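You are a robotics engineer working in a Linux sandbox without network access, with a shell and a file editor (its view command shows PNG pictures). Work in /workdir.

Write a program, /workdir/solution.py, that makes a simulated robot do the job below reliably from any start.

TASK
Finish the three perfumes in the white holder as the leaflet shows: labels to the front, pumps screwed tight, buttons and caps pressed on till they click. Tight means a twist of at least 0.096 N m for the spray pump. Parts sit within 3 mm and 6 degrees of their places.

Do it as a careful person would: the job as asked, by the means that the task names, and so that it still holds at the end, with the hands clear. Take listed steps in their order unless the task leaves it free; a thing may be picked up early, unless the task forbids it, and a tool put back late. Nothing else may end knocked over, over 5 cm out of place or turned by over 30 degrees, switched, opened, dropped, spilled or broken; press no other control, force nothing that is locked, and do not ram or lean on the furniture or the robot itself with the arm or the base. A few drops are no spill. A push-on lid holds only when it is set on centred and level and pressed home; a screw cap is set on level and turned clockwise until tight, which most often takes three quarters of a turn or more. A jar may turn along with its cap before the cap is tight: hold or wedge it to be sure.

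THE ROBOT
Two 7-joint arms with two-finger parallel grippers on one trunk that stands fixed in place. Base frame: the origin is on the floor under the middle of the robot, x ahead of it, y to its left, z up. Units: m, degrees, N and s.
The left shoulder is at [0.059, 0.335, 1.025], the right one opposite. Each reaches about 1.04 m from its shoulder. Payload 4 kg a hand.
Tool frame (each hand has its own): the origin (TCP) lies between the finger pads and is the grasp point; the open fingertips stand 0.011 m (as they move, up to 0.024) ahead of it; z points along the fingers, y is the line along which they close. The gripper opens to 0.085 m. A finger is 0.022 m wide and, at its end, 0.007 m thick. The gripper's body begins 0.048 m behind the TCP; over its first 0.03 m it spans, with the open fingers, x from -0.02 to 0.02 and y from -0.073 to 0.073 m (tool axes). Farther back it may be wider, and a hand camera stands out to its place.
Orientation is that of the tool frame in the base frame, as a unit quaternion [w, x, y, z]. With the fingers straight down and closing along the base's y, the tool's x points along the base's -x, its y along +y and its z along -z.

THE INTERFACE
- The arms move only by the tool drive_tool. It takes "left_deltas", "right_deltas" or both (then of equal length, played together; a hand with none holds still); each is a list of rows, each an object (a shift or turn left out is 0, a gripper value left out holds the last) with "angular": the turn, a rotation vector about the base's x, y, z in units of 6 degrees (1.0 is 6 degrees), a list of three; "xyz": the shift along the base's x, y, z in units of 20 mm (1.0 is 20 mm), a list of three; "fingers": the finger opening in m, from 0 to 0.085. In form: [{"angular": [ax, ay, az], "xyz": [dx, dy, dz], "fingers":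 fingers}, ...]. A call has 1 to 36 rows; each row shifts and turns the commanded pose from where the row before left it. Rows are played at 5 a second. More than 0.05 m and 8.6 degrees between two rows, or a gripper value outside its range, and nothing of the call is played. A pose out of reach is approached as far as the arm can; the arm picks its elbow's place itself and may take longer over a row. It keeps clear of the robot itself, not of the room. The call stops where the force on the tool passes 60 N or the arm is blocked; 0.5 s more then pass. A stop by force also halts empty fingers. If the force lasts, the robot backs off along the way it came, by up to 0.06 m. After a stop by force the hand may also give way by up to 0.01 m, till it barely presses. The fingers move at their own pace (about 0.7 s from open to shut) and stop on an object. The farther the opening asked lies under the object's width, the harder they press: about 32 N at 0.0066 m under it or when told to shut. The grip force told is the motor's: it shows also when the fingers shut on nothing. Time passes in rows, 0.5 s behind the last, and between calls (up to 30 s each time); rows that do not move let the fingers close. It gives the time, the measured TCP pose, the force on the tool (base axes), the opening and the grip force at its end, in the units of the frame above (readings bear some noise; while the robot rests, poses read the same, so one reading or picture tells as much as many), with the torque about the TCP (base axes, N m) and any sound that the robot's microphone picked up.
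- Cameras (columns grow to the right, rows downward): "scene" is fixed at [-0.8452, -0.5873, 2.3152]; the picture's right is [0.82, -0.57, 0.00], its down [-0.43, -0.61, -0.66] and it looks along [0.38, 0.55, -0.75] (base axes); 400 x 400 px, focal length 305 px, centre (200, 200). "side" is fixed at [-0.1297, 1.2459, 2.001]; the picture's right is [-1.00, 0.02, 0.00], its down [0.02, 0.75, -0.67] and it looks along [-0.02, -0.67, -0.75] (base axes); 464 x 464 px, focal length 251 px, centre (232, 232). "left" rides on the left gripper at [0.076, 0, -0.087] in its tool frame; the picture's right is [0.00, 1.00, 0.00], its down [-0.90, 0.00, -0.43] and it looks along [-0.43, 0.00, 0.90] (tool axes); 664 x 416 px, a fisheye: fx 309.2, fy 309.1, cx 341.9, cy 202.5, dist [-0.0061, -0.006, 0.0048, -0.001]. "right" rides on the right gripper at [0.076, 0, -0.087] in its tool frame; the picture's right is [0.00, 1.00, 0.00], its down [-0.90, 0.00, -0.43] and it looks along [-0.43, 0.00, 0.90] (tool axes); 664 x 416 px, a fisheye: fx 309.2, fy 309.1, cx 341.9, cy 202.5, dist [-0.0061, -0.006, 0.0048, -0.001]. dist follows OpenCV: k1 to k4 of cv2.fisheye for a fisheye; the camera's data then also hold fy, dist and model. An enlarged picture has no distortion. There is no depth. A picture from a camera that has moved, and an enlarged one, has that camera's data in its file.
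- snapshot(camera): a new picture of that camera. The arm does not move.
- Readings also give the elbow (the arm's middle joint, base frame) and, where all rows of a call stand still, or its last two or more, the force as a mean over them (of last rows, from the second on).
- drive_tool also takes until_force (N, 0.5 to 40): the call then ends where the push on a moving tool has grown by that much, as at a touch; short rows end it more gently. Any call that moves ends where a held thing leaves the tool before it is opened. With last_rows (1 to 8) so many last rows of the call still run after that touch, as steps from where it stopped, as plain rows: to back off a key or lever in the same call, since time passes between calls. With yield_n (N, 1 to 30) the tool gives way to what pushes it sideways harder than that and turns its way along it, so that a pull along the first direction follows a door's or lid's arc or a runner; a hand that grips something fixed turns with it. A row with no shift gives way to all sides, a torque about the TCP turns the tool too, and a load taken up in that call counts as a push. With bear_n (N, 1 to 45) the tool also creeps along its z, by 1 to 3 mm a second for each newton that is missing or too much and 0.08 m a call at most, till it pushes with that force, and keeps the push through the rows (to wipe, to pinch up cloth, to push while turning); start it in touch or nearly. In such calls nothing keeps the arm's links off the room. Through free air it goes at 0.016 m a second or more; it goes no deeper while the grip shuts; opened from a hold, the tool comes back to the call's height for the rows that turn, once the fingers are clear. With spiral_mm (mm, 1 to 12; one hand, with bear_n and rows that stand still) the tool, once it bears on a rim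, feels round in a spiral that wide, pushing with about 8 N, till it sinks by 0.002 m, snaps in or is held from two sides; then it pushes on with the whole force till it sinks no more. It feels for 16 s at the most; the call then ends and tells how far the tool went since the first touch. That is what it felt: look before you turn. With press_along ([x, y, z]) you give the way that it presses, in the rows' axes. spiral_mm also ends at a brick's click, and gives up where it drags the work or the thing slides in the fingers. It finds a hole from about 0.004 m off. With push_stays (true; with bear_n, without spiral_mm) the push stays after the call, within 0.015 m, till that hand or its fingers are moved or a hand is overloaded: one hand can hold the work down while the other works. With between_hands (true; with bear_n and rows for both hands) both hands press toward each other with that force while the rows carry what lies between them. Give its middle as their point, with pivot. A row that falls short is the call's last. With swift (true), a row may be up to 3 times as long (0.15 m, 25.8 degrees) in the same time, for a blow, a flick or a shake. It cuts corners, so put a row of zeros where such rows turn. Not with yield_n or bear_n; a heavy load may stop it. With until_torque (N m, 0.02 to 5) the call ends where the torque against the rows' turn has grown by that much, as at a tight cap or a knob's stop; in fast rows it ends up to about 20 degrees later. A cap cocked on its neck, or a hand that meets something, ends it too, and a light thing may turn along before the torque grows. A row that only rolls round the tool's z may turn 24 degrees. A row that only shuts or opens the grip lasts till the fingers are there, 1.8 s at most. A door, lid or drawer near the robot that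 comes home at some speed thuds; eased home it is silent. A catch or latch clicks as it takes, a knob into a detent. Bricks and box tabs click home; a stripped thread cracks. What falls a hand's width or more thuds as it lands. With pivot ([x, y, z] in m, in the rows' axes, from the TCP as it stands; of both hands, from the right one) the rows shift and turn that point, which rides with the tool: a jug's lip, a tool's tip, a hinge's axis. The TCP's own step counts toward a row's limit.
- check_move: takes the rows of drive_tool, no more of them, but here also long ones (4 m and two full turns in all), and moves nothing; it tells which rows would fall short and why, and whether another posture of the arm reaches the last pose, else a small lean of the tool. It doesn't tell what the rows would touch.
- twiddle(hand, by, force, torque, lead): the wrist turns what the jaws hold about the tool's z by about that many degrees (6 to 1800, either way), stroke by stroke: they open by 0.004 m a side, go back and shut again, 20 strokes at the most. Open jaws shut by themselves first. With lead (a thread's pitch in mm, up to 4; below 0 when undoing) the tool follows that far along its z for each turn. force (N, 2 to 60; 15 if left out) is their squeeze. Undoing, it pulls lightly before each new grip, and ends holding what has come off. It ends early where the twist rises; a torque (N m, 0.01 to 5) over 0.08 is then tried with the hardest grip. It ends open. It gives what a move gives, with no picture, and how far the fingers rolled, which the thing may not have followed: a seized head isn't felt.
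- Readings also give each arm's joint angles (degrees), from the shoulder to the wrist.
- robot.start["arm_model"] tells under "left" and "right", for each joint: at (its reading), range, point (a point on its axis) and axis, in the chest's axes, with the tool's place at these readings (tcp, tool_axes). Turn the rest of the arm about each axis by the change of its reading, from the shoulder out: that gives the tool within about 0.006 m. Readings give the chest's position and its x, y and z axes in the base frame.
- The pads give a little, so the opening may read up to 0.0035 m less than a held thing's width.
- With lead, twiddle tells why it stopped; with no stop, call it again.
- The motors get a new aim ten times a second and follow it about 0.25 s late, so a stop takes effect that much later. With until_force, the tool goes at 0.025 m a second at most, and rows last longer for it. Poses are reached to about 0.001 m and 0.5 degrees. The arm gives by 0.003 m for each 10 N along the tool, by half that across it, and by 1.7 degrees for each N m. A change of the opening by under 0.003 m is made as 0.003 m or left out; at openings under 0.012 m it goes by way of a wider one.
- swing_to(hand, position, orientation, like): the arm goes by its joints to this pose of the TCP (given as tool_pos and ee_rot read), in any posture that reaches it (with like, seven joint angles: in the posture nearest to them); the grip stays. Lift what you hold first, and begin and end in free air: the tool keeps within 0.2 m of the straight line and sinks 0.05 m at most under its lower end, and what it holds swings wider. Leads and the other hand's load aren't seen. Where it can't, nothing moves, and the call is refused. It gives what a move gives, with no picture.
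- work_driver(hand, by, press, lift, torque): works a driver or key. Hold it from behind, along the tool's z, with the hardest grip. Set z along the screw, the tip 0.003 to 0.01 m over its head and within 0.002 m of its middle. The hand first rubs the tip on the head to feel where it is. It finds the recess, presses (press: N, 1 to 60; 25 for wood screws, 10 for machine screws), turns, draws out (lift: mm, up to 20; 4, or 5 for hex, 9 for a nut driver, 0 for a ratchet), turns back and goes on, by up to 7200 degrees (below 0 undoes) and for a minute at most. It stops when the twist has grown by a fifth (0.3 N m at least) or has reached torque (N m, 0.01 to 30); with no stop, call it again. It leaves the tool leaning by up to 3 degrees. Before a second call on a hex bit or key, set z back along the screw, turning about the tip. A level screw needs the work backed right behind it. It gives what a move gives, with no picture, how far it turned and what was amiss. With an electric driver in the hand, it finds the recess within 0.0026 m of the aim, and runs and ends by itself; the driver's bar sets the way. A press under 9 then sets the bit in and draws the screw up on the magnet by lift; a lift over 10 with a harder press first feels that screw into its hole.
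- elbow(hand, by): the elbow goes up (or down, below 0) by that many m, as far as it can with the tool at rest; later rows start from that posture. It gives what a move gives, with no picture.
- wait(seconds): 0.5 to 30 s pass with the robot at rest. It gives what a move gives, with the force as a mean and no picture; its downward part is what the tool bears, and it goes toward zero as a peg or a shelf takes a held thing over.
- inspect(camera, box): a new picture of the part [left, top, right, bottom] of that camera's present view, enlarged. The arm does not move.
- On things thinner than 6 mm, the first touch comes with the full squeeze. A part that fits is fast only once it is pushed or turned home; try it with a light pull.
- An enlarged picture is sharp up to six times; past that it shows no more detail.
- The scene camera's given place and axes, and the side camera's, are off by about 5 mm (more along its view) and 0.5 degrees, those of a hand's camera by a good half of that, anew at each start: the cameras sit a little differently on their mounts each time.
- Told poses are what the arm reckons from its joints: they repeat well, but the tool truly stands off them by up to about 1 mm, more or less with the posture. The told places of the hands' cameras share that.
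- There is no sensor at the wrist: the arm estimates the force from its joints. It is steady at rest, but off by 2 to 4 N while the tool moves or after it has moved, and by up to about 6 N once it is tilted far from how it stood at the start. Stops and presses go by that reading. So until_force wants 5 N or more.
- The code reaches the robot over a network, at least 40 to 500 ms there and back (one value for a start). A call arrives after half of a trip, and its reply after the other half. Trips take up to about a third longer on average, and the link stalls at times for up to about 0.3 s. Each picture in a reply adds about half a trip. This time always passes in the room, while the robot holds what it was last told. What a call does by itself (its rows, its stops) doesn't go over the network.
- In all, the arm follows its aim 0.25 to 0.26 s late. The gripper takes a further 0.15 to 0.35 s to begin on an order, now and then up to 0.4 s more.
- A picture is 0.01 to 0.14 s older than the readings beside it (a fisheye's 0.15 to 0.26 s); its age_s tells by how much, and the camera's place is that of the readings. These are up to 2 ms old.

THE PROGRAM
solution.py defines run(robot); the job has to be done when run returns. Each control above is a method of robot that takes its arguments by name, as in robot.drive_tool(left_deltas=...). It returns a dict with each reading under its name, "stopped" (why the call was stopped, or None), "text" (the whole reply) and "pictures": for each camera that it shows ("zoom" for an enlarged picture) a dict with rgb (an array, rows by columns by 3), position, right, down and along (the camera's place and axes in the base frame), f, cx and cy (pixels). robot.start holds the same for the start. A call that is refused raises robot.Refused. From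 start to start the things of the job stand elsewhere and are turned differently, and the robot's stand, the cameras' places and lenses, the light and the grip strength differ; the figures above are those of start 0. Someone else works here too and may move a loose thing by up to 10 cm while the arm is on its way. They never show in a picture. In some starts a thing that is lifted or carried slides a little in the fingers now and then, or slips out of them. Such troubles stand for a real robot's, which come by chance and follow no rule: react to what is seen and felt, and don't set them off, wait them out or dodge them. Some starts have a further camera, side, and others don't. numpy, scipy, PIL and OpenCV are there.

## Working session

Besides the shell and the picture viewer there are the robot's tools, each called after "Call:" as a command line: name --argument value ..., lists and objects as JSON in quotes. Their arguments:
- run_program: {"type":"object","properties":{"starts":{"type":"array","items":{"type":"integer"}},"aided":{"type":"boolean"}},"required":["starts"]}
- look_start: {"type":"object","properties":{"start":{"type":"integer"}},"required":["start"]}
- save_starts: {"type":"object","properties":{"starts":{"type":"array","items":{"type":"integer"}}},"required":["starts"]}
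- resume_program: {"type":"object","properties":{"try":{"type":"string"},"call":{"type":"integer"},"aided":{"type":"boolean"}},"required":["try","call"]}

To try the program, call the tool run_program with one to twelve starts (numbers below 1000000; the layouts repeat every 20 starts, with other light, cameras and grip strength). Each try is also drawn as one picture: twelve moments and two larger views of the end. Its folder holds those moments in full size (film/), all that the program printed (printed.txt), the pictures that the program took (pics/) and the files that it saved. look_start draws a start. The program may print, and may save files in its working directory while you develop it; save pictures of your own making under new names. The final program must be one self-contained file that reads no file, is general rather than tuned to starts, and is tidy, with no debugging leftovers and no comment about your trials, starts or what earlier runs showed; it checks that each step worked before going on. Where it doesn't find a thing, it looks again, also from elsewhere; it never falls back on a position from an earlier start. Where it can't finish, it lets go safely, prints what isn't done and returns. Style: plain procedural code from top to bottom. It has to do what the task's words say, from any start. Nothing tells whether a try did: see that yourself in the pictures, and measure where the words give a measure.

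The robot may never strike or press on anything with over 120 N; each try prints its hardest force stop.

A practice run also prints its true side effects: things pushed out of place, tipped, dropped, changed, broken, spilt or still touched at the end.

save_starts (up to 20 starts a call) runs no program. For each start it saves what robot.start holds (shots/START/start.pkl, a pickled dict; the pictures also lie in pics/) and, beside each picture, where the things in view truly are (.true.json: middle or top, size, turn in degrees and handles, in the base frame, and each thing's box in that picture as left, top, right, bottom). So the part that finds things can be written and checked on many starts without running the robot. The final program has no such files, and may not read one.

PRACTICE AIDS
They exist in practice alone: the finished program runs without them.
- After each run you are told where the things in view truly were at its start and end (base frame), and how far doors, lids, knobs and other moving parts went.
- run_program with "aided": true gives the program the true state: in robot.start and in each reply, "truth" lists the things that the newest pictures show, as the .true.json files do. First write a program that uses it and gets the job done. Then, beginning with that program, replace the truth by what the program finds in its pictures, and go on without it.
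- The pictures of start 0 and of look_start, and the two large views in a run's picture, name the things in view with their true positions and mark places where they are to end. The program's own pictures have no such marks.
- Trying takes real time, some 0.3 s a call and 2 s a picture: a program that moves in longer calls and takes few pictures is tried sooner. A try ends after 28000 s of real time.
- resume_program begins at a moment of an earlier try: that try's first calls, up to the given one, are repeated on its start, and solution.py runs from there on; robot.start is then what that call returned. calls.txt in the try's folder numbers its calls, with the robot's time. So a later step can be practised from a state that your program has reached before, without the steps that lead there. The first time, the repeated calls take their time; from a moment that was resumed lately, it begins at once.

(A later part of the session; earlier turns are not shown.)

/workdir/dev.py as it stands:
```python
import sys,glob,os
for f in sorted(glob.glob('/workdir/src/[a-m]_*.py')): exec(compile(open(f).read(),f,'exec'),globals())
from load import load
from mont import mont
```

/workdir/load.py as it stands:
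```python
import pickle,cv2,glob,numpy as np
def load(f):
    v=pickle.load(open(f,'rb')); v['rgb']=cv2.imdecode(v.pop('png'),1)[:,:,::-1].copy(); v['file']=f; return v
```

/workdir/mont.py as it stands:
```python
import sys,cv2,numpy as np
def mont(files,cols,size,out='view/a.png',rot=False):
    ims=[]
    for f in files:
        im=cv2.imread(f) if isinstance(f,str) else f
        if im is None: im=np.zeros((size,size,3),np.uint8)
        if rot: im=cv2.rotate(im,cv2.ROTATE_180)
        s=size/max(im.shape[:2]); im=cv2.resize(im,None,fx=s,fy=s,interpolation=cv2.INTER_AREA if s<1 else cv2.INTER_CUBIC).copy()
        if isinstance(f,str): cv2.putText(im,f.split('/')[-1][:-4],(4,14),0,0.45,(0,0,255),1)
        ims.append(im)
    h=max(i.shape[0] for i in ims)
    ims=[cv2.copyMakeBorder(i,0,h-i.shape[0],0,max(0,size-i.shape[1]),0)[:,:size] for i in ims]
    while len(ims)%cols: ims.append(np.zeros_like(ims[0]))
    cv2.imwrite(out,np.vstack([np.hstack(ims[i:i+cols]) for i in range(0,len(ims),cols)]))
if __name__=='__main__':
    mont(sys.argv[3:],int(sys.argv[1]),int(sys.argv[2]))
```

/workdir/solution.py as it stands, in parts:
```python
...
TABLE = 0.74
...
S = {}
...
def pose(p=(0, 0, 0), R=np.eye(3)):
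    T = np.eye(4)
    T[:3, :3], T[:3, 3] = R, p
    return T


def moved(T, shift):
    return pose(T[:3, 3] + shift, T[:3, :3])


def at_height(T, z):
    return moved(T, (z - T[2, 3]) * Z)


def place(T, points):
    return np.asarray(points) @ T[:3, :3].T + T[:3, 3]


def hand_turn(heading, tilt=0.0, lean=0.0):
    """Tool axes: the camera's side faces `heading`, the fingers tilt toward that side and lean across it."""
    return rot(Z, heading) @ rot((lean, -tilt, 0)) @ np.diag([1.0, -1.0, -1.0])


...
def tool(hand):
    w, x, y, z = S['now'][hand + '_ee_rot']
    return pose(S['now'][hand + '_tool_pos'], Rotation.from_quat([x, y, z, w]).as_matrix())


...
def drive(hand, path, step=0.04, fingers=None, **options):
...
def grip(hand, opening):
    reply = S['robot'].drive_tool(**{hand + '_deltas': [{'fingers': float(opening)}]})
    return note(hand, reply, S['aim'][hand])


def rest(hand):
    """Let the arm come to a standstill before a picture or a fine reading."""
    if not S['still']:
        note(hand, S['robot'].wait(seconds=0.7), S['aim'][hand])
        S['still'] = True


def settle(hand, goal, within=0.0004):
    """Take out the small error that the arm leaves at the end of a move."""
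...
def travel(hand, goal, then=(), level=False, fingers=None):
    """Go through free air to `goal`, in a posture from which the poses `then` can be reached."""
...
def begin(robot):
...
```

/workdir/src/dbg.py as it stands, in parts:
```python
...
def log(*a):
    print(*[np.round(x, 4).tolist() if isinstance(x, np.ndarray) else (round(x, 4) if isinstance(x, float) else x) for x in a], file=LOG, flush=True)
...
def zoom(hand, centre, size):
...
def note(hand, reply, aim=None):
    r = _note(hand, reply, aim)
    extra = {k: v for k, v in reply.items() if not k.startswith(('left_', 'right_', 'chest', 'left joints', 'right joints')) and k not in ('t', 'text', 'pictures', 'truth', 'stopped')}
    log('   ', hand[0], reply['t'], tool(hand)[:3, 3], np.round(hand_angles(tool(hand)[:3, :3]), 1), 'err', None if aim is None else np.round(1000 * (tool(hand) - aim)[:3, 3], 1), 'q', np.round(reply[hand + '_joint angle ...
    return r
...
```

View /workdir/view/a.png

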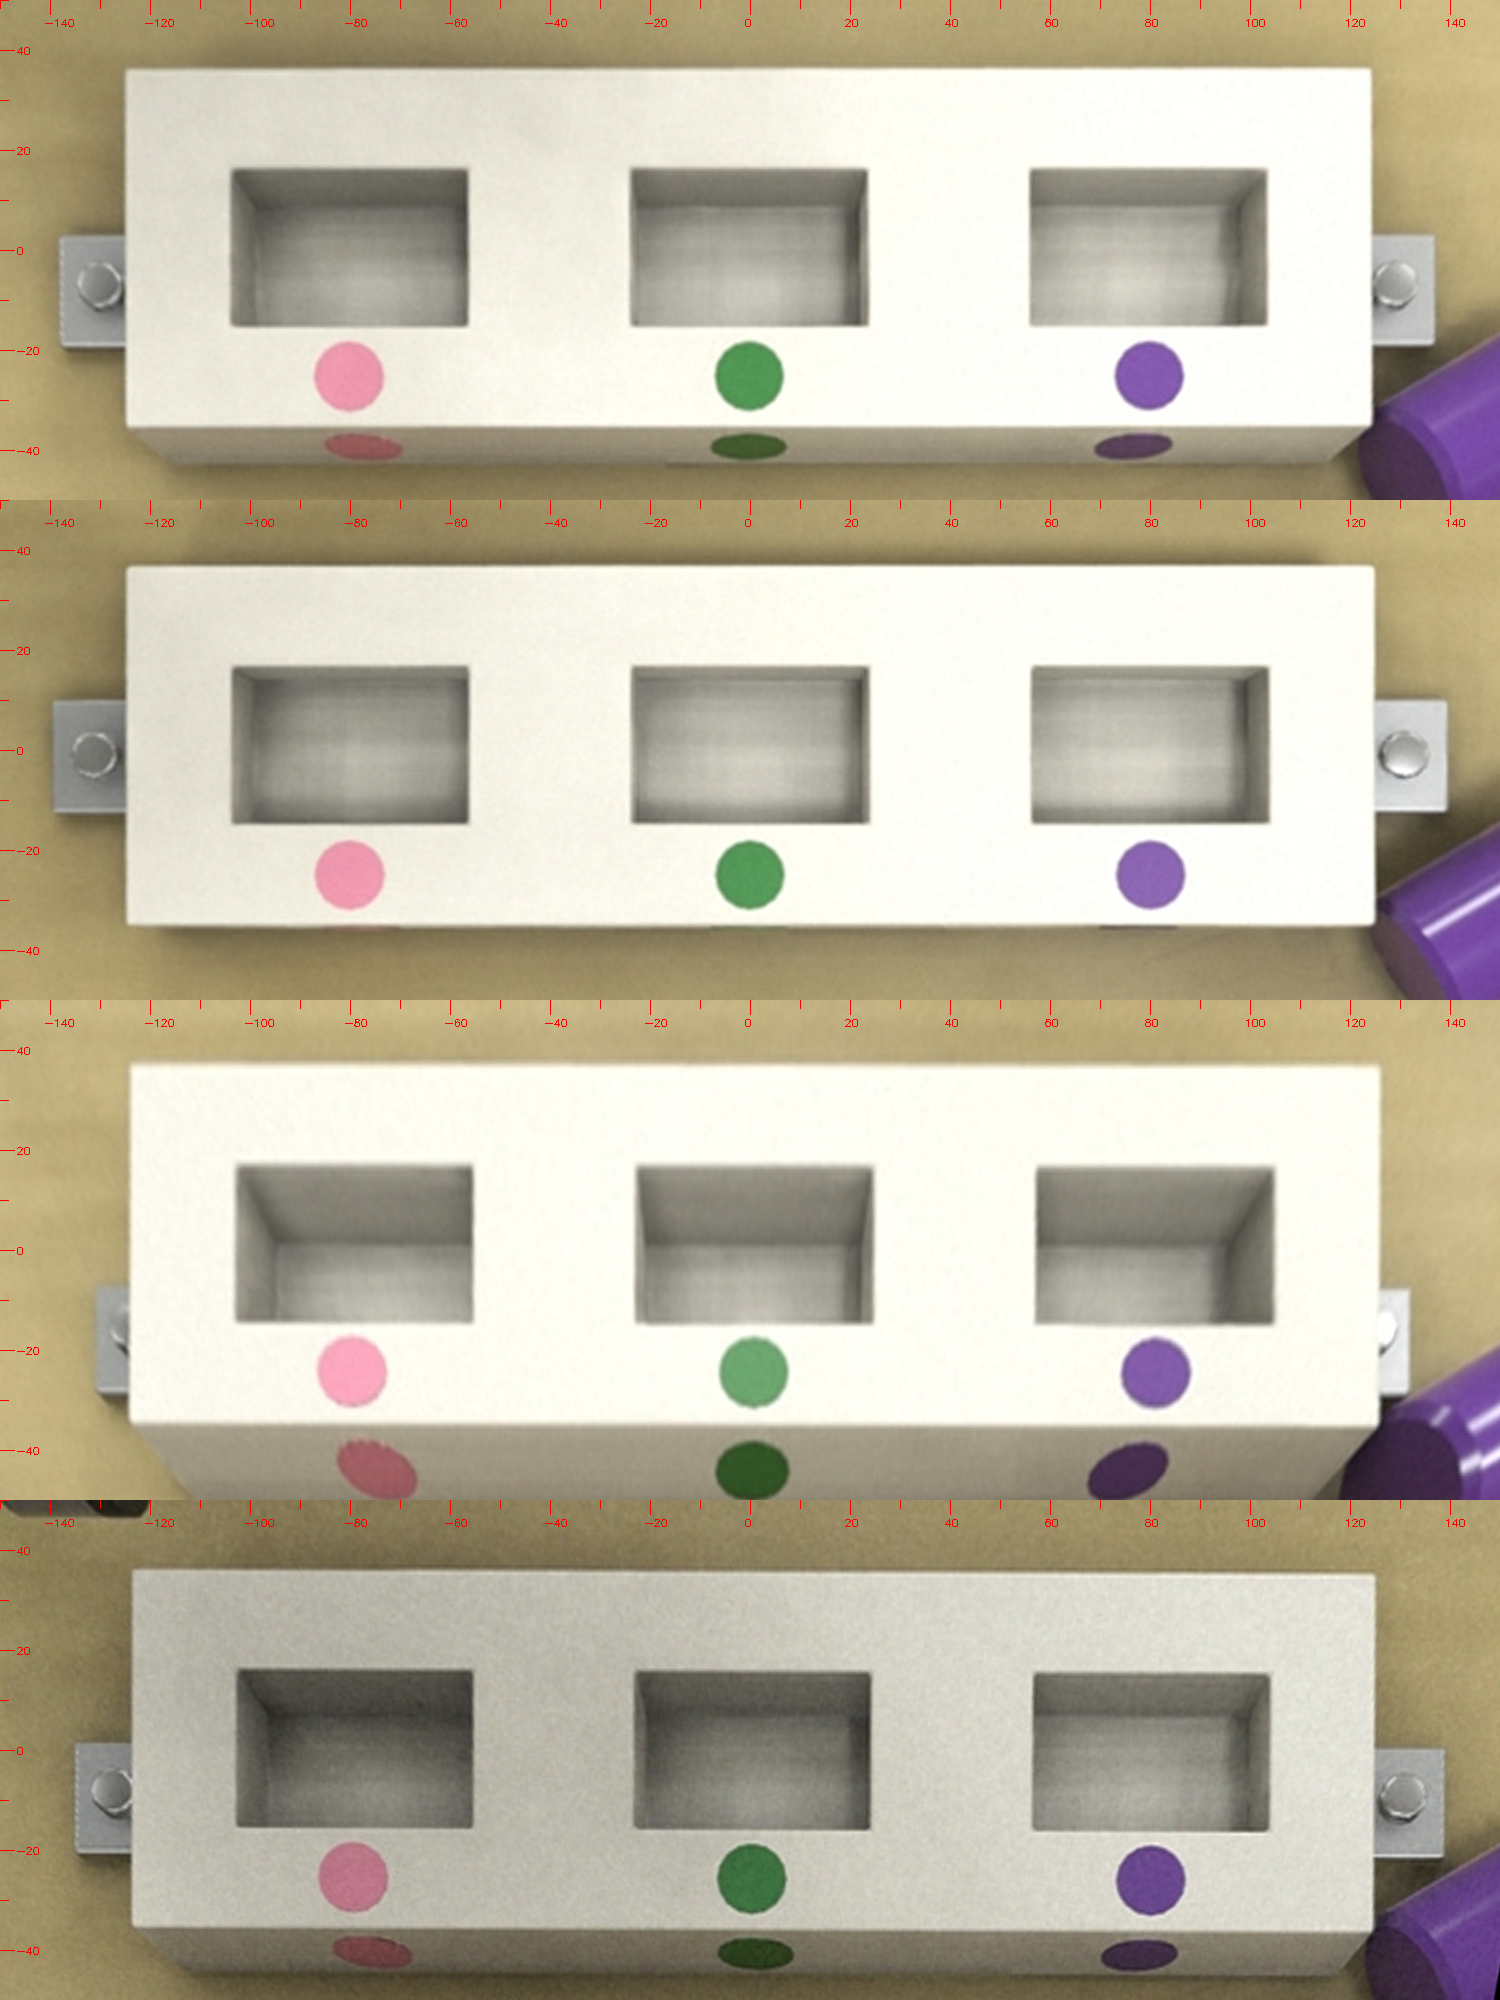

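```bash
cd /workdir && python3 - <<'E'
import json,glob
for s in range(20):
    d=json.load(open(f'shots/{s}/pics/000_scene.true.json'))['things']
    seen={}
    for f in glob.glob(f'shots/{s}/pics/*.true.json'):
        for t in json.load(open(f))['things']: seen[(t['name'],tuple(t['centre']))]=t
    o={}
    for t in seen.values():
        k={'square bottle':'B','spray pump':'P','spray button':'b','tall overcap':'C','pump rest':'R'}.get(t['name'],t['name'][:6])
        o.setdefault(k,[]).append('%d,%d,%d%s'%(round(t['centre'][0]*1000),round(t['centre'][1]*1000),t['yaw'],'L' if t['tilt']>30 else ''))
    print(s,' | '.join(k+' '+' '.join(v) for k,v in o.items() if k in 'BPbCR'))
E
```

```text
0 B 780,209,-178 613,537,-172 611,600,16 | P 539,-154,-94 579,67,-81L 543,-96,-94 | b 545,279,-57 569,167,-61 616,240,130L | C 668,-116,134L 683,26,174L 745,-93,-113L | R 543,-96,-94
1 B 594,376,89 656,229,-69 665,315,93 | P 586,-343,-104 636,-166,-43L 599,-287,-104 | b 636,-116,-5L 570,-90,136L 577,127,-68 | C 754,-147,-142L 515,-326,110L 768,100,-11L | R 599,-287,-104
2 B 749,-10,-27 767,228,-146 625,101,157 | P 556,-469,-85 547,-212,-130L 582,-279,-59L | b 619,-65,-61 531,-128,-128L 566,-15,-66 | C 723,-275,-152L 722,-404,-61L 809,-120,58L | R 550,-411,-85
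3 B 696,337,88 546,304,-63 617,282,119 | P 597,-247,-112 580,-68,-69L 618,-193,-112 | b 592,129,-84 664,-61,-61L 558,192,80L | C 731,-198,82L 519,-276,146L 603,12,-169L | R 618,-193,-112
4 B 519,209,19 686,263,-63 816,166,60 | P 725,-356,49L 649,-219,-64 674,-272,-64 | b 569,-46,-95L 532,-107,81L 563,34,-87L | C 669,-385,-35L 534,-237,43L 748,-135,-54L | R 674,-272,-64
5 B 854,311,103 660,290,-148 524,246,124 | P 609,-321,-135L 560,-97,-153L 568,-194,-87 | b 610,196,-68 594,61,-58 536,57,71L | C 711,-190,-121L 635,-167,-109L 546,-36,-163L | R 568,-194,-87
6 B 748,225,44 597,259,-19 577,59,-162 | P 554,-403,-95 589,-185,-137L 560,-345,-95 | b 516,-34,-104 541,-72,-92 674,204,-78L | C 649,-321,-5L 726,-348,-18L 691,-218,-139L | R 560,-345,-95
7 B 779,298,178 718,228,-17 544,147,-79 | P 658,-327,-87 554,-217,170L 655,-269,-87 | b 544,91,179L 520,50,52L 586,25,-27L | C 604,-104,113L 757,-339,127L 744,-189,38L | R 655,-269,-87
8 B 634,322,36 764,147,118 698,439,-97 | P 547,-272,-96 616,50,-63L 553,-214,-96 | b 562,101,100L 543,38,-98L 596,196,39L | C 755,-205,-127L 625,-31,-28L 510,90,-120L | R 553,-214,-96
9 B 650,378,139 751,238,16 711,301,-35 | P 586,-392,-16L 554,-109,158L 589,-277,-95 | b 522,48,93L 612,-39,-93 632,221,-155L | C 720,-288,8L 509,-368,-173L 652,-124,-59L | R 589,-277,-95
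10 B 653,209,143 555,146,30 768,197,-52 | P 584,-420,-87 549,-270,161L 581,-362,-87 | b 569,-142,-127 547,-206,99L 533,-32,-64 | C 697,-339,30L 519,-418,-3L 653,-424,64L | R 581,-362,-87
11 B 520,249,-85 581,95,-3 590,523,129 | P 665,-211,-63L 574,-8,-67L 658,-81,-90 | b 526,193,-130L 570,274,-94 587,228,175L | C 766,46,44L 775,241,2L 542,-71,-164L | R 658,-81,-90
12 B 671,406,-78 748,176,-113 582,532,-104 | P 619,-285,-63L 582,-83,-87 586,-141,-87 | b 544,117,13L 573,66,-171L 589,254,86L | C 511,-109,54L 510,-224,-104L 701,-160,-24L | R 586,-141,-87
13 B 790,163,-87 712,399,95 552,167,118 | P 561,-306,-81L 560,-170,-172L 696,-174,-87 | b 521,-19,-124L 556,-53,172L 602,123,152L | C 609,-51,48L 775,-97,-98L 587,49,-52L | R 696,-174,-87
14 B 796,99,143 773,351,-29 760,212,116 | P 637,-346,126L 557,-91,148L 575,-230,-90 | b 616,89,-59 562,-7,61L 581,69,-59L | C 721,-142,-176L 722,-67,-171L 828,-256,31L | R 575,-230,-90
15 B 565,203,15 778,0,152 579,384,-35 | P 624,-277,-79 593,-88,-62L 612,-220,-79 | b 608,138,76L 511,119,-79 588,79,-78 | C 745,-193,-101L 784,-66,87L 605,32,88L | R 612,-220,-79
16 B 689,338,112 558,149,8 594,332,-75 | P 558,-369,-93 589,-154,134L 564,-253,-107 | b 533,-44,-22L 571,18,3L 566,55,5L | C 744,-122,56L 746,-230,22L 662,-182,-179L | R 562,-311,-93
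17 B 589,257,8 760,285,136 547,428,-108 | P 688,-260,-66 542,-35,123L 665,-207,-66 | b 572,208,14L 545,135,63L 614,198,108L | C 811,-172,-124L 518,-194,85L 641,-72,172L | R 665,-207,-66
18 B 599,169,139 652,321,-143 606,432,-90 | P 562,-260,-84 596,-6,159L 555,-202,-84 | b 561,103,-10L 517,95,40L 544,240,107L | C 672,-159,-50L 768,49,68L 809,171,-174L | R 555,-202,-84
19 B 716,403,-17 576,239,-53 625,410,-66 | P 608,-242,-82 583,-61,81L 599,-184,-82 | b 604,66,131L 528,22,-64L 555,170,21L | C 764,85,-78L 702,-176,-69L 608,13,118L | R 599,-184,-82
```

```bash
cd /workdir && cat > src/x_exp1.py <<'E'
def tip(w):
    s = 0.655 - (0.085 - w) / 0.1143
    return 0.011 + 0.05715 * (np.sqrt(1 - s * s) - 0.756)
def say(r): log('      TEXT', r['text'][:700].replace('\n', ' | '))
def still(hand, n=3, **o):
    r = note(hand, S['robot'].drive_tool(**{hand + '_deltas': [{'xyz': [0, 0, 0]}] * n}, **o)); say(r); return r
def truth(name, near):
    S['robot'].snapshot(camera='scene')
    t = [t for t in S['robot'].snapshot(camera='scene')['truth'] if t['name'] == name]
    t = min(t, key=lambda t: np.linalg.norm(np.array(t['centre'][:2]) - near[:2])); log('TRUTH', t); return t
def run(robot):
    begin(robot)
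    H = np.array([0.685, 0.03, 0.765])
    h = 'left'
    travel('right', pose((0.5, -0.45, 1.05), hand_turn(0, 0)))
    for w in (0.085, 0.046, 0.013):
        T = pose((0.53, 0.27, TABLE + tip(w) + 0.006), hand_turn(0, 0))
        travel(h, moved(T, 0.03 * Z), fingers=w); grip(h, w); drive(h, [T]); rest(h)
        log('TOUCH', w, TABLE + tip(w))
        for k in range(5):
            drive(h, [moved(S['aim'][h], -0.002 * Z)]); rest(h)
        drive(h, [moved(T, 0.03 * Z)])
    drive(h, [at_height(tool(h), 0.95)], fingers=0.066)
    # bottle
    c, yaw = np.array([0.656, 0.229, TABLE]), -69
    T = pose(c + (0.032 + tip(0.046)) * Z, hand_turn(yaw + 90, 0))
    travel(h, moved(T, 0.08 * Z)); S['tag'] = 'over bottle'; zoom(h, c + 0.04 * Z, 0.12)
    drive(h, [T]); settle(h, T); say(grip(h, 0.036)); rest(h)
    drive(h, [moved(T, 0.1 * Z)]); S['tag'] = 'held bottle'; zoom(h, place(tool(h), [0, 0, 0.02]), 0.12)
    Q = pose(np.array([H[0], H[1] + 0.08, 0.765 + 0.004 + 0.032 + tip(0.046)]), hand_turn(0, 0))
    travel(h, moved(Q, 0.08 * Z)); drive(h, [Q]); settle(h, Q); S['tag'] = 'over pocket'; zoom(h, place(tool(h), [0, 0, 0.03]), 0.12)
    log('INSERT'); say(drive(h, [moved(Q, -0.03 * Z)], until_force=6)); rest(h)
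    say(still(h, bear_n=10, spiral_mm=4)); rest(h)
    grip(h, 0.066); drive(h, [moved(Q, 0.1 * Z)]); S['tag'] = 'placed'; zoom(h, H + 0.08 * Y + 0.03 * Z, 0.12)
    truth('square bottle', H + 0.08 * Y)
    # second bottle, set off by 2.5 mm and 3 degrees, by its thin way
    c, yaw = np.array([0.594, 0.376, TABLE]), 89
    T = pose(c + (0.036 + tip(0.03)) * Z, hand_turn(yaw - 90, 25))
    T = pose(c + 0.055 * Z, hand_turn(yaw - 90, 25))
    travel(h, moved(T, 0.08 * Z), fingers=0.066); drive(h, [T]); settle(h, T); say(grip(h, 0.036)); rest(h)
    drive(h, [moved(T, 0.1 * Z)]); S['tag'] = 'held bottle'; zoom(h, place(tool(h), [0, 0, 0.02]), 0.12)
    Q = pose(np.array([H[0] + 0.002, H[1] - 0.08 + 0.002, 0.765 + 0.004 + 0.055]), hand_turn(2, 25))
    travel(h, moved(Q, 0.08 * Z), level=True); drive(h, [Q]); settle(h, Q); S['tag'] = 'over pocket'; zoom(h, place(tool(h), [0, 0, 0.03]), 0.12)
    log('INSERT'); say(drive(h, [moved(Q, -0.03 * Z)], until_force=6)); rest(h)
    say(still(h, bear_n=10, spiral_mm=4, press_along=[0, 0, -1])); rest(h)
    grip(h, 0.066); drive(h, [moved(Q, 0.1 * Z)]); S['tag'] = 'placed'; zoom(h, H - 0.08 * Y + 0.03 * Z, 0.12)
    truth('square bottle', H - 0.08 * Y)
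    travel(h, pose((0.5, 0.45, 1.05), hand_turn(0, 0)))
E
cat > build.sh <<'E'
#!/bin/bash
# usage: build.sh x_file
cd /workdir; cat src/[a-m]_*.py src/dbg.py "$@" > solution.py
E
chmod +x build.sh; ./build.sh src/x_exp1.py
```

```text
(no output)
```

Call:
run_program --starts '[1]' --aided true

```text
start 1: the program ran to its end; ended at 197 s after 122 calls; force stops 0; side effects: none; picture: runs/009_start1/film.png
truly, at the start (base frame, m): square bottle middle [0.594, 0.376, 0.78], turned 89.0 degrees; square bottle middle [0.656, 0.229, 0.78], turned -69.0 degrees; square bottle middle [0.665, 0.315, 0.78], turned 93.0 degrees; spray pump middle [0.586, -0.343, 0.787], turned -104.0 degrees; spray button middle [0.636, -0.116, 0.746], turned -5.0 degrees; tall overcap middle [0.754, -0.147, 0.756], turned -142.0 degrees; spray pump middle [0.636, -0.166, 0.758], turned -43.0 degrees; spray button middle [0.57, -0.09, 0.746], turned 136.0 degrees; tall overcap middle [0.515, -0.326, 0.756], turned 110.0 degrees; spray pump middle [0.599, -0.287, 0.787], turned -104.0 degrees; spray button middle [0.577, 0.127, 0.748], turned -68.0 degrees; tall overcap middle [0.768, 0.1, 0.756], turned -11.0 degrees; pump rest middle [0.599, -0.287, 0.77], turned -104.0 degrees
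truly, at the end (base frame, m): square bottle middle [0.685, -0.05, 0.788], turned 89.0 degrees; square bottle middle [0.685, 0.11, 0.788], turned -90.0 degrees; square bottle middle [0.665, 0.315, 0.78], turned 93.0 degrees; spray pump middle [0.586, -0.343, 0.787], turned -104.0 degrees; spray button middle [0.636, -0.116, 0.746], turned -5.0 degrees; tall overcap middle [0.754, -0.147, 0.756], turned -142.0 degrees; spray pump middle [0.636, -0.166, 0.758], turned -43.0 degrees; spray button middle [0.57, -0.09, 0.746], turned 136.0 degrees; tall overcap middle [0.515, -0.326, 0.756], turned 110.0 degrees; spray pump middle [0.599, -0.287, 0.787], turned -104.0 degrees; spray button middle [0.577, 0.127, 0.748], turned -68.0 degrees; tall overcap middle [0.768, 0.1, 0.756], turned -11.0 degrees; pressure gauge middle [0.605, 0.515, 0.766], turned -90.0 degrees; gauge rest middle [0.605, 0.515, 0.748], turned -90.0 degrees; pump rest middle [0.599, -0.287, 0.77], turned -104.0 degrees; inlet frame middle [0.565, 0.65, 0.746], turned -90.0 degrees
```

```bash
cd /workdir && cut -c1-900 runs/009_start1/log.txt | sed 's/q \[[^]]*\]//' | awk 'length>0' | cut -c1-760; python3 - <<'E'
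from dev import *
vs=[load(f) for f in sorted(glob.glob('runs/009_start1/v*.pkl'))]
mont([v['rgb'][:,:,::-1] for v in vs],4,450)
E
```

```text
    r 6.8 [0.5005, -0.4495, 1.0499] [0.1, 0.3, 0.2] err [0.5, 0.5, -0.1]  F [-0.8, -1.5, 1.0] w 0.0853  
    l 14.8 [0.5297, 0.271, 0.7864] [-0.2, -0.3, -0.2] err [-0.3, 1.0, -0.6]  F [-0.1, 0.0, -0.1] w 0.0853  
    l 15.8 [0.53, 0.2706, 0.787] [-0.2, -0.2, -0.2] err [0.0, 0.6, 0.0]  F [0.0, -0.1, -0.5] w 0.0853  
    l 16.9 [0.5302, 0.2707, 0.7567] [-0.2, -0.3, -0.1] err [0.2, 0.7, -0.3]  F [-0.8, -1.0, -1.3] w 0.0853  
    l 18.5 [0.5301, 0.2706, 0.757] [-0.2, -0.2, -0.2] err [0.1, 0.6, 0.0]  F [-0.6, -1.0, -1.4] w 0.0853  
TOUCH 0.085 0.751
    l 19.5 [0.5305, 0.2706, 0.7544] [-0.2, -0.2, -0.2] err [0.5, 0.6, -0.6]  F [-0.1, -0.1, -1.3] w 0.0853  
    l 21.1 [0.5307, 0.2705, 0.7548] [-0.2, -0.2, -0.2] err [0.7, 0.5, -0.2]  F [-0.1, -0.3, -1.4] w 0.0853  
    l 22.2 [0.5303, 0.2706, 0.7525] [-0.2, -0.2, -0.2] err [0.3, 0.6, -0.5]  F [0.1, -0.1, -0.9] w 0.0853  
    l 23.9 [0.5304, 0.2705, 0.7528] [-0.2, -0.2, -0.2] err [0.4, 0.5, -0.2]  F [0.1, -0.1, -0.7] w 0.0853  
    l 25.0 [0.5305, 0.2706, 0.7507] [-0.2, -0.2, -0.1] err [0.5, 0.6, -0.3]  F [0.3, 0.1, -0.5] w 0.0853  
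    l 26.6 [0.5304, 0.2706, 0.7507] [-0.2, -0.2, -0.1] err [0.4, 0.6, -0.3]  F [0.4, 0.2, -0.7] w 0.0853  
    l 27.7 [0.5305, 0.2705, 0.7506] [-0.1, -0.0, 0.0] err [0.5, 0.5, 1.6]  F [-1.3, 0.6, 3.7] w 0.0853  
    l 29.3 [0.5305, 0.2705, 0.7506] [-0.1, -0.0, 0.0] err [0.5, 0.5, 1.6]  F [-0.9, 0.5, 3.4] w 0.0853  
    l 30.3 [0.5305, 0.2705, 0.7505] [-0.1, -0.0, 0.0] err [0.5, 0.5, 3.5]  F [-2.5, 0.7, 7.6] w 0.0855  
    l 31.9 [0.5305, 0.2705, 0.7505] [-0.1, -0.0, 0.0] err [0.0, 0.0, 0.0]  F [-2.3, 0.5, 7.3] w 0.0855  
    l 33.0 [0.5284, 0.2699, 0.7827] [-0.1, -0.1, -0.0] err [-1.6, -0.1, -4.3]  F [0.0, -1.9, -1.3] w 0.0853  
    l 34.9 [0.531, 0.2702, 0.7985] [0.5, -0.1, 0.0] err [1.0, 0.2, 0.4]  F [0.5, -0.4, -0.9] w 0.0465  
    l 35.9 [0.5309, 0.2702, 0.7984] [0.5, -0.1, 0.0] err [0.9, 0.2, 0.3]  F [0.5, -0.3, -1.0] w 0.0465  
    l 37.0 [0.5311, 0.27, 0.7689] [0.5, -0.1, 0.0] err [1.1, 0.0, 0.8]  F [0.7, -1.2, -0.4] w 0.0465  
    l 38.5 [0.5311, 0.2698, 0.7691] [0.5, -0.1, 0.0] err [1.1, -0.2, 1.0]  F [0.9, -1.1, -0.5] w 0.0465  
TOUCH 0.046 0.7621
    l 39.6 [0.5312, 0.27, 0.7663] [0.5, -0.1, 0.0] err [1.2, 0.0, 0.2]  F [0.9, -0.7, 0.3] w 0.0465  
    l 41.2 [0.5312, 0.2699, 0.7664] [0.5, -0.1, 0.0] err [1.2, -0.1, 0.3]  F [0.9, -0.8, 0.4] w 0.0465  
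    l 42.2 [0.5312, 0.2699, 0.7643] [0.5, -0.1, 0.0] err [1.2, -0.1, 0.2]  F [1.1, -0.9, 0.6] w 0.0465  
    l 43.9 [0.5312, 0.2699, 0.7644] [0.5, -0.1, 0.0] err [1.2, -0.1, 0.3]  F [1.1, -0.8, 0.6] w 0.0465  
    l 44.9 [0.5312, 0.2699, 0.7624] [0.5, -0.1, 0.0] err [1.2, -0.1, 0.3]  F [0.7, -1.0, 0.4] w 0.0465  
    l 46.4 [0.5312, 0.2699, 0.7625] [0.5, -0.1, 0.0] err [1.2, -0.1, 0.4]  F [0.7, -0.8, 0.5] w 0.0465  
    l 47.5 [0.5313, 0.2698, 0.7615] [0.5, -0.0, 0.0] err [1.3, -0.2, 1.4]  F [0.1, -0.8, 2.2] w 0.0465  
    l 49.0 [0.5313, 0.2698, 0.7615] [0.5, -0.0, 0.0] err [1.3, -0.2, 1.4]  F [0.4, -0.7, 2.7] w 0.0465  
    l 50.2 [0.5313, 0.2698, 0.7615] [0.5, -0.0, 0.0] err [1.3, -0.2, 3.4]  F [-1.2, -0.5, 6.5] w 0.0465  
    l 51.7 [0.5313, 0.2698, 0.7615] [0.5, -0.0, 0.0] err [0.0, 0.0, 0.0]  F [-1.2, -0.5, 6.8] w 0.0465  
    l 52.8 [0.53, 0.2701, 0.7948] [-0.2, -0.0, 0.0] err [0.0, 0.1, -3.3]  F [0.6, 0.4, -0.8] w 0.0465  
    l 54.8 [0.5303, 0.2702, 0.8015] [-0.1, -0.0, 0.0] err [0.3, 0.2, 0.6]  F [0.8, 0.3, -0.8] w 0.0132  
    l 55.8 [0.5302, 0.2702, 0.8014] [-0.1, -0.0, 0.0] err [0.2, 0.2, 0.5]  F [0.8, 0.4, -0.8] w 0.0132  
    l 56.8 [0.5301, 0.2703, 0.7719] [-0.1, -0.1, -0.0] err [0.1, 0.3, 1.0]  F [-0.9, 0.0, -0.4] w 0.0132  
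    l 58.4 [0.5299, 0.2702, 0.7717] [-0.1, -0.0, 0.0] err [-0.1, 0.2, 0.8]  F [-0.7, -0.2, -0.5] w 0.0132  
TOUCH 0.013 0.7649
    l 59.5 [0.53, 0.2703, 0.7692] [-0.1, -0.1, -0.0] err [0.0, 0.3, 0.3]  F [-0.7, -0.3, -0.2] w 0.0132  
    l 61.1 [0.5302, 0.2703, 0.7695] [-0.1, -0.0, 0.0] err [0.2, 0.3, 0.6]  F [-0.5, -0.1, -0.3] w 0.0132  
    l 62.2 [0.5302, 0.2701, 0.767] [-0.1, -0.1, -0.0] err [0.2, 0.1, 0.1]  F [-0.6, -0.4, 0.4] w 0.0132  
    l 63.8 [0.5302, 0.2701, 0.7674] [-0.1, -0.0, 0.0] err [0.2, 0.1, 0.5]  F [-0.6, -0.4, 0.2] w 0.0132  
    l 64.8 [0.5302, 0.2702, 0.765] [-0.1, -0.0, 0.0] err [0.2, 0.2, 0.1]  F [-0.2, -0.8, 0.7] w 0.0132  
    l 66.4 [0.5301, 0.2702, 0.7652] [-0.1, -0.0, 0.0] err [0.1, 0.2, 0.3]  F [-0.2, -0.7, 0.7] w 0.0132  
    l 67.5 [0.5301, 0.2701, 0.7641] [-0.1, -0.0, 0.0] err [0.1, 0.1, 1.2]  F [-0.2, -0.5, 2.6] w 0.0132  
    l 69.1 [0.5301, 0.2701, 0.764] [-0.1, -0.0, 0.0] err [0.1, 0.1, 1.1]  F [0.2, -0.5, 3.0] w 0.0132  
    l 70.2 [0.5301, 0.2701, 0.764] [-0.1, -0.0, 0.0] err [0.1, 0.1, 3.1]  F [-1.4, -0.2, 7.1] w 0.0132  
    l 71.8 [0.5301, 0.2701, 0.764] [-0.1, -0.0, 0.0] err [0.0, 0.0, 0.0]  F [-1.2, -0.3, 7.2] w 0.0132  
    l 72.8 [0.5297, 0.2698, 0.798] [-0.1, -0.0, 0.0] err [-0.3, -0.2, -2.9]  F [-0.6, 0.1, -2.2] w 0.0132  
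    l 74.5 [0.5288, 0.2697, 0.948] [-0.1, -0.0, 0.0] err [-0.9, -0.1, -2.0]  F [0.1, 0.2, -2.4] w 0.066  
    l 77.3 [0.6561, 0.2298, 0.8727] [21.2, 0.3, -0.1] err [0.1, 0.8, -1.4]  F [-0.6, -0.1, -1.5] w 0.066  
    l 79.0 [0.656, 0.2298, 0.8724] [21.2, 0.3, -0.1] err [0.0, 0.8, -1.7]  F [-0.5, 0.0, -1.4] w 0.066  
  zoom 1 left over bottle
    l 81.5 [0.6563, 0.2286, 0.7917] [21.2, 0.2, -0.0] err [0.3, -0.4, -2.4]  F [-0.6, -1.4, -0.8] w 0.066  
    l 83.0 [0.6562, 0.2287, 0.7917] [21.2, 0.2, -0.0] err [0.2, -0.3, -2.4]  F [-0.6, -1.4, -0.9] w 0.066  
    l 84.1 [0.6561, 0.2287, 0.794] [21.2, 0.2, -0.0] err [0.3, -0.5, -1.9]  F [-0.5, -1.0, -1.0] w 0.066  
    l 85.7 [0.656, 0.2287, 0.7938] [21.2, 0.2, -0.0] err [0.2, -0.5, -2.1]  F [-0.3, -0.8, -1.0] w 0.066  
    l 87.4 [0.656, 0.2288, 0.794] [21.2, 0.2, -0.0] err [0.2, -0.4, -1.9]  F [-0.7, -0.3, -0.8] w 0.046  
      TEXT t: 87.4 | left_tool_pos: [0.656, 0.2288, 0.794] | left_ee_rot: [0.0, 0.983, 0.184, 0.002] | left_contact_force: [-0.7, -0.3, -0.8] | left_mean force: [-0.57, -0.65, -0.66] | left_ft_torque: [0.05, -0.24, -0.01] | left_width: 0.046 | left_gripper_force: 37.8 | left_joint angles: [16.3, 54.0, 13.9, 69.5, -13.1, 57.9, -22.2] | left_elbow: [0.3891, 0.2401, 1.271] | right_tool_pos: [0.5002, -0.4501, 1.0501] | right_ee_rot: [0.0, 1.0, 0.001, 0.002] | right_contact_force: [0.1, 1.3, 1.2] | right_mean force: [0.09, 1.23, 1.15] | right_ft_torque: [-0.32, 0.26, 0.08] | right_width: 0.0853 | right_gripper_force: 0.0 | right_joint angles: [-39.9, 24.9, -38.2, 79.5, 15.2, 80.7, 2.0] | right_elbow: [0.189, -0.4472, 1.4082] | left joints allow
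    l 89.0 [0.656, 0.2288, 0.7939] [21.2, 0.2, -0.0] err [0.2, -0.4, -2.0]  F [-0.4, -0.6, -0.5] w 0.046  
    l 90.4 [0.656, 0.2285, 0.8918] [21.2, 0.2, -0.0] err [0.0, -0.5, -2.3]  F [0.2, -0.8, -3.9] w 0.046  
    l 92.0 [0.6562, 0.2284, 0.8919] [21.2, 0.2, -0.0] err [0.2, -0.6, -2.2]  F [0.2, -0.8, -3.3] w 0.046  
  zoom 2 left held bottle
    l 94.5 [0.6853, 0.1091, 0.8999] [0.2, -0.2, 0.2] err [0.3, -0.9, -3.2]  F [-0.2, 1.1, -2.6] w 0.046  
    l 95.8 [0.6849, 0.11, 0.8239] [-0.2, 0.6, -0.3] err [-0.1, 0.0, 0.8]  F [-0.3, -0.9, -0.9] w 0.046  
    l 97.4 [0.6849, 0.1102, 0.8241] [-0.2, 0.3, -0.2] err [-0.1, 0.2, 1.0]  F [0.0, -1.0, -1.5] w 0.046  
    l 98.4 [0.6849, 0.1102, 0.8236] [-0.2, 0.3, -0.2] err [-0.2, 0.4, 1.4]  F [0.0, -0.9, -1.6] w 0.046  
    l 100.0 [0.6849, 0.1103, 0.8236] [-0.2, 0.3, -0.2] err [-0.2, 0.5, 1.4]  F [0.0, -1.0, -1.4] w 0.046  
    l 101.0 [0.6861, 0.11, 0.8232] [-0.2, 0.3, -0.2] err [0.9, 0.4, 1.4]  F [-0.7, -0.9, -1.4] w 0.046  
    l 102.7 [0.6861, 0.11, 0.8233] [-0.2, 0.3, -0.2] err [0.9, 0.4, 1.5]  F [-0.6, -0.8, -1.5] w 0.046  
    l 103.7 [0.6844, 0.1092, 0.8227] [-0.2, 0.3, -0.2] err [0.1, -0.4, 1.1]  F [-0.5, -1.1, -0.5] w 0.046  
    l 105.2 [0.6845, 0.1094, 0.8227] [-0.2, 0.3, -0.2] err [0.2, -0.2, 1.1]  F [-0.5, -1.1, -0.5] w 0.046  
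  zoom 3 left over pocket
INSERT
    l 108.0 [0.6855, 0.1095, 0.8019] [-0.2, 0.3, -0.2] err [0.5, -0.5, 8.8]  F [-0.9, 0.4, 1.2] w 0.046 stopped in row 1 (left hand): the force on the tool changed by as much as was asked; the commanded pose now lies on the row's line, as far along as the tool got {'stopped in row 1 (left hand)': "the force on the tool changed by as much as was asked; the commanded pose now lies on the row's line, as far along as the tool got"}
      TEXT t: 108.0 | left_tool_pos: [0.6855, 0.1095, 0.8019] | left_ee_rot: [0.002, 1.0, -0.002, 0.003] | left_contact_force: [-0.9, 0.4, 1.2] | left_ft_torque: [-0.03, -0.19, -0.06] | left_width: 0.046 | left_gripper_force: 38.0 | left_joint angles: [22.7, 61.1, 9.1, 50.8, -8.7, 68.2, -14.8] | left_elbow: [0.4031, 0.1931, 1.227] | right_tool_pos: [0.5002, -0.4501, 1.0501] | right_ee_rot: [-0.001, 1.0, 0.001, 0.002] | right_contact_force: [-0.2, -0.5, 1.4] | right_ft_torque: [-0.02, 0.13, 0.25] | right_width: 0.0853 | right_gripper_force: 0.0 | right_joint angles: [-39.9, 24.9, -38.2, 79.5, 15.2, 80.7, 2.0] | right_elbow: [0.189, -0.4471, 1.408] | left joints allow a turn about the tool's z of: [210.0, -180.0] | chest position: [-0.0001
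    l 109.6 [0.6843, 0.1099, 0.8019] [-0.2, 0.3, -0.2] err [-1.2, 0.4, 0.0]  F [-0.5, -0.1, 1.1] w 0.046  
    l 127.0 [0.6845, 0.1109, 0.8021] [0.1, 0.3, -0.5] err None  F [-1.3, -5.0, 6.6] w 0.046  {'the left tool went since the first touch': [-0.0001, 0.0011, 0.0001]}
      TEXT t: 127.0 | left_tool_pos: [0.6845, 0.1109, 0.8021] | left_ee_rot: [0.004, 1.0, 0.001, 0.003] | left_contact_force: [-1.3, -5.0, 6.6] | left_mean force: [0.09, -0.13, 6.2] | left_ft_torque: [0.28, -0.05, 0.03] | left_width: 0.046 | left_gripper_force: 38.2 | left_joint angles: [22.3, 60.9, 8.5, 51.4, -8.4, 67.7, -15.0] | left_elbow: [0.403, 0.1962, 1.229] | right_tool_pos: [0.5, -0.4502, 1.0502] | right_ee_rot: [-0.001, 1.0, 0.001, 0.002] | right_contact_force: [-0.5, -0.6, 1.4] | right_mean force: [-0.39, -0.56, 1.32] | right_ft_torque: [0.03, 0.11, 0.26] | right_width: 0.0853 | right_gripper_force: 0.0 | right_joint angles: [-39.9, 24.9, -38.2, 79.5, 15.2, 80.6, 2.0] | right_elbow: [0.1889, -0.4461, 1.408] | left joints allow a
      TEXT t: 127.0 | left_tool_pos: [0.6845, 0.1109, 0.8021] | left_ee_rot: [0.004, 1.0, 0.001, 0.003] | left_contact_force: [-1.3, -5.0, 6.6] | left_mean force: [0.09, -0.13, 6.2] | left_ft_torque: [0.28, -0.05, 0.03] | left_width: 0.046 | left_gripper_force: 38.2 | left_joint angles: [22.3, 60.9, 8.5, 51.4, -8.4, 67.7, -15.0] | left_elbow: [0.403, 0.1962, 1.229] | right_tool_pos: [0.5, -0.4502, 1.0502] | right_ee_rot: [-0.001, 1.0, 0.001, 0.002] | right_contact_force: [-0.5, -0.6, 1.4] | right_mean force: [-0.39, -0.56, 1.32] | right_ft_torque: [0.03, 0.11, 0.26] | right_width: 0.0853 | right_gripper_force: 0.0 | right_joint angles: [-39.9, 24.9, -38.2, 79.5, 15.2, 80.6, 2.0] | right_elbow: [0.1889, -0.4461, 1.408] | left joints allow a
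    l 128.7 [0.6846, 0.1108, 0.8021] [0.0, 0.3, -0.5] err [0.1, -0.1, 0.0]  F [-1.2, -5.1, 6.7] w 0.046  
    l 131.2 [0.6845, 0.1108, 0.8021] [0.0, 0.3, -0.5] err [0.0, -0.1, 0.0]  F [0.5, -1.5, -2.0] w 0.066  
    l 132.9 [0.6845, 0.1153, 0.9152] [0.5, -0.1, 0.0] err [-0.5, 5.3, -7.9]  F [0.9, -0.8, -1.3] w 0.066  
    l 134.4 [0.6847, 0.1149, 0.9153] [0.5, -0.1, 0.0] err [0.2, -0.4, 0.1]  F [0.4, -0.7, -0.9] w 0.066  
  zoom 4 left placed
TRUTH {'name': 'square bottle', 'centre': [0.685, 0.11, 0.788], 'size': [0.046, 0.03, 0.08], 'yaw': -90.0, 'tilt': 0, 'foot_top_z': [0.748, 0.828]}
    l 139.5 [0.5958, 0.3742, 0.8747] [-1.3, 25.1, 0.4] err [1.8, -1.8, -0.3]  F [1.6, -1.3, -1.6] w 0.066  
    l 140.8 [0.5949, 0.3735, 0.7957] [-1.3, 25.2, 0.4] err [0.9, -2.5, 0.7]  F [1.1, -0.7, 0.7] w 0.066  
    l 142.3 [0.595, 0.3745, 0.7949] [-1.3, 25.1, 0.4] err [1.0, -1.5, -0.1]  F [1.5, -0.7, 0.6] w 0.066  
    l 144.1 [0.5935, 0.3758, 0.7959] [-1.3, 25.1, 0.3] err [0.3, -1.4, 0.8]  F [1.2, -1.7, 0.1] w 0.066  
    l 145.7 [0.5936, 0.3758, 0.796] [-1.3, 25.1, 0.4] err [0.4, -1.4, 0.9]  F [1.3, -1.7, 0.0] w 0.066  
    l 146.7 [0.5944, 0.3761, 0.7947] [-1.3, 25.2, 0.3] err [0.9, -1.3, 0.4]  F [1.3, -1.8, -0.1] w 0.066  
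    l 148.2 [0.5941, 0.376, 0.7945] [-1.3, 25.1, 0.4] err [0.6, -1.4, 0.2]  F [1.3, -1.5, -0.1] w 0.066  
    l 149.4 [0.5941, 0.376, 0.7945] [-1.3, 25.1, 0.4] err [0.7, -1.4, -0.2]  F [1.2, -1.6, -0.1] w 0.066  
    l 151.0 [0.5941, 0.3759, 0.7945] [-1.3, 25.1, 0.3] err [0.7, -1.5, -0.2]  F [1.0, -1.8, 0.1] w 0.046  
      TEXT t: 151.0 | left_tool_pos: [0.5941, 0.3759, 0.7945] | left_ee_rot: [0.0, 0.976, -0.011, 0.217] | left_contact_force: [1.0, -1.8, 0.1] | left_mean force: [1.1, -1.68, 0.03] | left_ft_torque: [0.45, -0.1, -0.07] | left_width: 0.046 | left_gripper_force: 38.4 | left_joint angles: [-10.3, 38.7, -4.7, 114.3, -9.0, 2.3, 17.4] | left_elbow: [0.3169, 0.3819, 1.354] | right_tool_pos: [0.5002, -0.4501, 1.0501] | right_ee_rot: [-0.001, 1.0, 0.001, 0.002] | right_contact_force: [0.0, -1.3, 1.2] | right_mean force: [-0.13, -1.3, 1.17] | right_ft_torque: [0.17, -0.08, 0.06] | right_width: 0.0853 | right_gripper_force: 0.1 | right_joint angles: [-39.9, 24.9, -38.1, 79.5, 15.2, 80.6, 2.0] | right_elbow: [0.1891, -0.446, 1.408] | left joints allo
    l 152.6 [0.5941, 0.3759, 0.7945] [-1.3, 25.1, 0.3] err [0.7, -1.5, -0.2]  F [1.1, -1.7, 0.0] w 0.046  
    l 154.2 [0.5946, 0.3752, 0.8951] [-1.3, 25.1, 0.4] err [0.6, -0.8, 0.1]  F [1.3, 0.8, -2.3] w 0.046  
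    l 155.8 [0.5947, 0.3751, 0.895] [-1.3, 25.1, 0.4] err [0.7, -0.9, 0.0]  F [1.2, 0.6, -2.2] w 0.046  
  zoom 5 left held bottle
    l 159.8 [0.6884, -0.0487, 0.903] [1.6, 25.3, 0.3] err [1.4, -0.7, -1.0]  F [0.7, 0.3, -3.1] w 0.046  
    l 161.8 [0.6885, -0.0471, 0.8251] [2.0, 25.2, 0.1] err [1.5, 0.9, 1.1]  F [2.0, -0.7, -1.0] w 0.046  
    l 163.3 [0.6887, -0.048, 0.8247] [2.0, 25.2, 0.1] err [1.7, 0.0, 0.7]  F [2.0, -0.9, -1.1] w 0.046  
    l 165.1 [0.6871, -0.0484, 0.8244] [2.0, 25.3, 0.1] err [1.5, -0.4, 1.0]  F [2.5, -0.9, -0.6] w 0.046  
    l 166.7 [0.6871, -0.0483, 0.8244] [2.0, 25.3, 0.1] err [1.5, -0.3, 1.0]  F [2.5, -1.3, -0.5] w 0.046  
    l 167.8 [0.6871, -0.0488, 0.8239] [2.0, 25.3, 0.1] err [1.5, -1.0, 0.8]  F [2.3, -1.5, 0.8] w 0.046  
    l 169.4 [0.6865, -0.0487, 0.8237] [2.0, 25.3, 0.0] err [0.9, -0.9, 0.6]  F [2.7, -1.7, -0.3] w 0.046  
    l 170.4 [0.6866, -0.0486, 0.8238] [2.1, 25.2, -0.0] err [0.6, -1.4, 0.4]  F [2.1, -2.3, -0.1] w 0.046  
    l 172.0 [0.6867, -0.0485, 0.8238] [2.1, 25.2, -0.1] err [0.7, -1.3, 0.4]  F [1.7, -2.6, -0.2] w 0.046  
  zoom 6 left over pocket
INSERT
    l 173.8 [0.6874, -0.0488, 0.8225] [2.1, 25.3, -0.4] err [0.4, -0.8, 28.5]  F [2.7, -2.8, -1.7] w 0.046 stopped in row 1 (left hand): the force on the tool changed by as much as was asked; the commanded pose now lies on the row's line, as far along as the tool got {'stopped in row 1 (left hand)': "the force on the tool changed by as much as was asked; the commanded pose now lies on the row's line, as far along as the tool got"}
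      TEXT t: 173.8 | left_tool_pos: [0.6874, -0.0488, 0.8225] | left_ee_rot: [-0.001, 0.976, 0.018, 0.219] | left_contact_force: [2.7, -2.8, -1.7] | left_ft_torque: [0.1, 0.0, 0.05] | left_width: 0.046 | left_gripper_force: 37.5 | left_joint angles: [47.7, 57.6, 22.8, 63.4, -4.9, 41.1, -37.4] | left_elbow: [0.304, 0.0699, 1.2478] | right_tool_pos: [0.5002, -0.4502, 1.0501] | right_ee_rot: [-0.001, 1.0, 0.001, 0.002] | right_contact_force: [0.3, -1.3, 0.3] | right_ft_torque: [0.13, 0.13, -0.1] | right_width: 0.0853 | right_gripper_force: 0.1 | right_joint angles: [-39.9, 24.9, -38.1, 79.5, 15.2, 80.6, 2.1] | right_elbow: [0.1891, -0.446, 1.408] | left joints allow a turn about the tool's z of: [250.0, -160.0] | chest position: [0.0, -0.0
    l 175.4 [0.6866, -0.048, 0.8246] [2.1, 25.0, 0.3] err [-0.8, 0.8, 2.1]  F [2.1, -1.7, 0.6] w 0.046  
    l 185.2 [0.6813, -0.0502, 0.8095] [-0.1, 25.7, 0.6] err None  F [4.3, -0.6, -0.1] w 0.046 stopped in row 3 (left hand): it sank and bears again, or is held from two sides; the commanded pose is now the measured one {'the left tool went since the first touch': [-0.0053, -0.0011, -0.0132], 'stopped in row 3 (left hand)': 'it sank and bears again, or is held from two sides; the commanded pose is now the measured one'}
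      TEXT t: 185.2 | left_tool_pos: [0.6813, -0.0502, 0.8095] | left_ee_rot: [-0.005, 0.975, -0.001, 0.222] | left_contact_force: [4.3, -0.6, -0.1] | left_mean force: [0.89, -1.06, 5.53] | left_ft_torque: [0.18, 0.21, 0.01] | left_width: 0.046 | left_gripper_force: 37.4 | left_joint angles: [48.3, 58.0, 22.4, 65.5, -4.0, 38.4, -36.5] | left_elbow: [0.3029, 0.0668, 1.2459] | right_tool_pos: [0.5001, -0.4502, 1.0501] | right_ee_rot: [-0.001, 1.0, 0.001, 0.002] | right_contact_force: [1.2, -2.0, 1.3] | right_mean force: [0.36, -1.39, 0.21] | right_ft_torque: [0.14, 0.25, 0.09] | right_width: 0.0853 | right_gripper_force: 0.0 | right_joint angles: [-39.9, 24.9, -38.1, 79.5, 15.2, 80.6, 2.1] | right_elbow: [0.1891, -0.446, 1.408] | left joints
      TEXT t: 185.2 | left_tool_pos: [0.6813, -0.0502, 0.8095] | left_ee_rot: [-0.005, 0.975, -0.001, 0.222] | left_contact_force: [4.3, -0.6, -0.1] | left_mean force: [0.89, -1.06, 5.53] | left_ft_torque: [0.18, 0.21, 0.01] | left_width: 0.046 | left_gripper_force: 37.4 | left_joint angles: [48.3, 58.0, 22.4, 65.5, -4.0, 38.4, -36.5] | left_elbow: [0.3029, 0.0668, 1.2459] | right_tool_pos: [0.5001, -0.4502, 1.0501] | right_ee_rot: [-0.001, 1.0, 0.001, 0.002] | right_contact_force: [1.2, -2.0, 1.3] | right_mean force: [0.36, -1.39, 0.21] | right_ft_torque: [0.14, 0.25, 0.09] | right_width: 0.0853 | right_gripper_force: 0.0 | right_joint angles: [-39.9, 24.9, -38.1, 79.5, 15.2, 80.6, 2.1] | right_elbow: [0.1891, -0.446, 1.408] | left joints
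    l 186.7 [0.6813, -0.0502, 0.8096] [-0.1, 25.7, 0.5] err [0.0, 0.0, 0.1]  F [3.9, -0.3, -1.3] w 0.046  
    l 188.2 [0.6813, -0.0502, 0.8097] [-0.1, 25.7, 0.5] err [0.0, 0.0, 0.2]  F [2.5, 0.0, -0.2] w 0.066  
    l 189.6 [0.6861, -0.0481, 0.9243] [1.9, 25.2, 0.0] err [-0.9, -0.1, 0.3]  F [1.9, -0.5, -1.7] w 0.066  
    l 191.2 [0.6863, -0.0483, 0.9243] [1.9, 25.3, 0.0] err [-0.7, -0.3, 0.3]  F [1.3, -0.5, -1.1] w 0.066  
  zoom 7 left placed
TRUTH {'name': 'square bottle', 'centre': [0.685, -0.05, 0.788], 'size': [0.046, 0.03, 0.08], 'yaw': 89.0, 'tilt': 0, 'foot_top_z': [0.748, 0.828]}
    l 197.1 [0.4986, 0.4504, 1.0507] [0.1, 0.5, -0.2] err [-1.4, 0.4, 0.7]  F [0.2, -1.3, -1.4] w 0.066  
```

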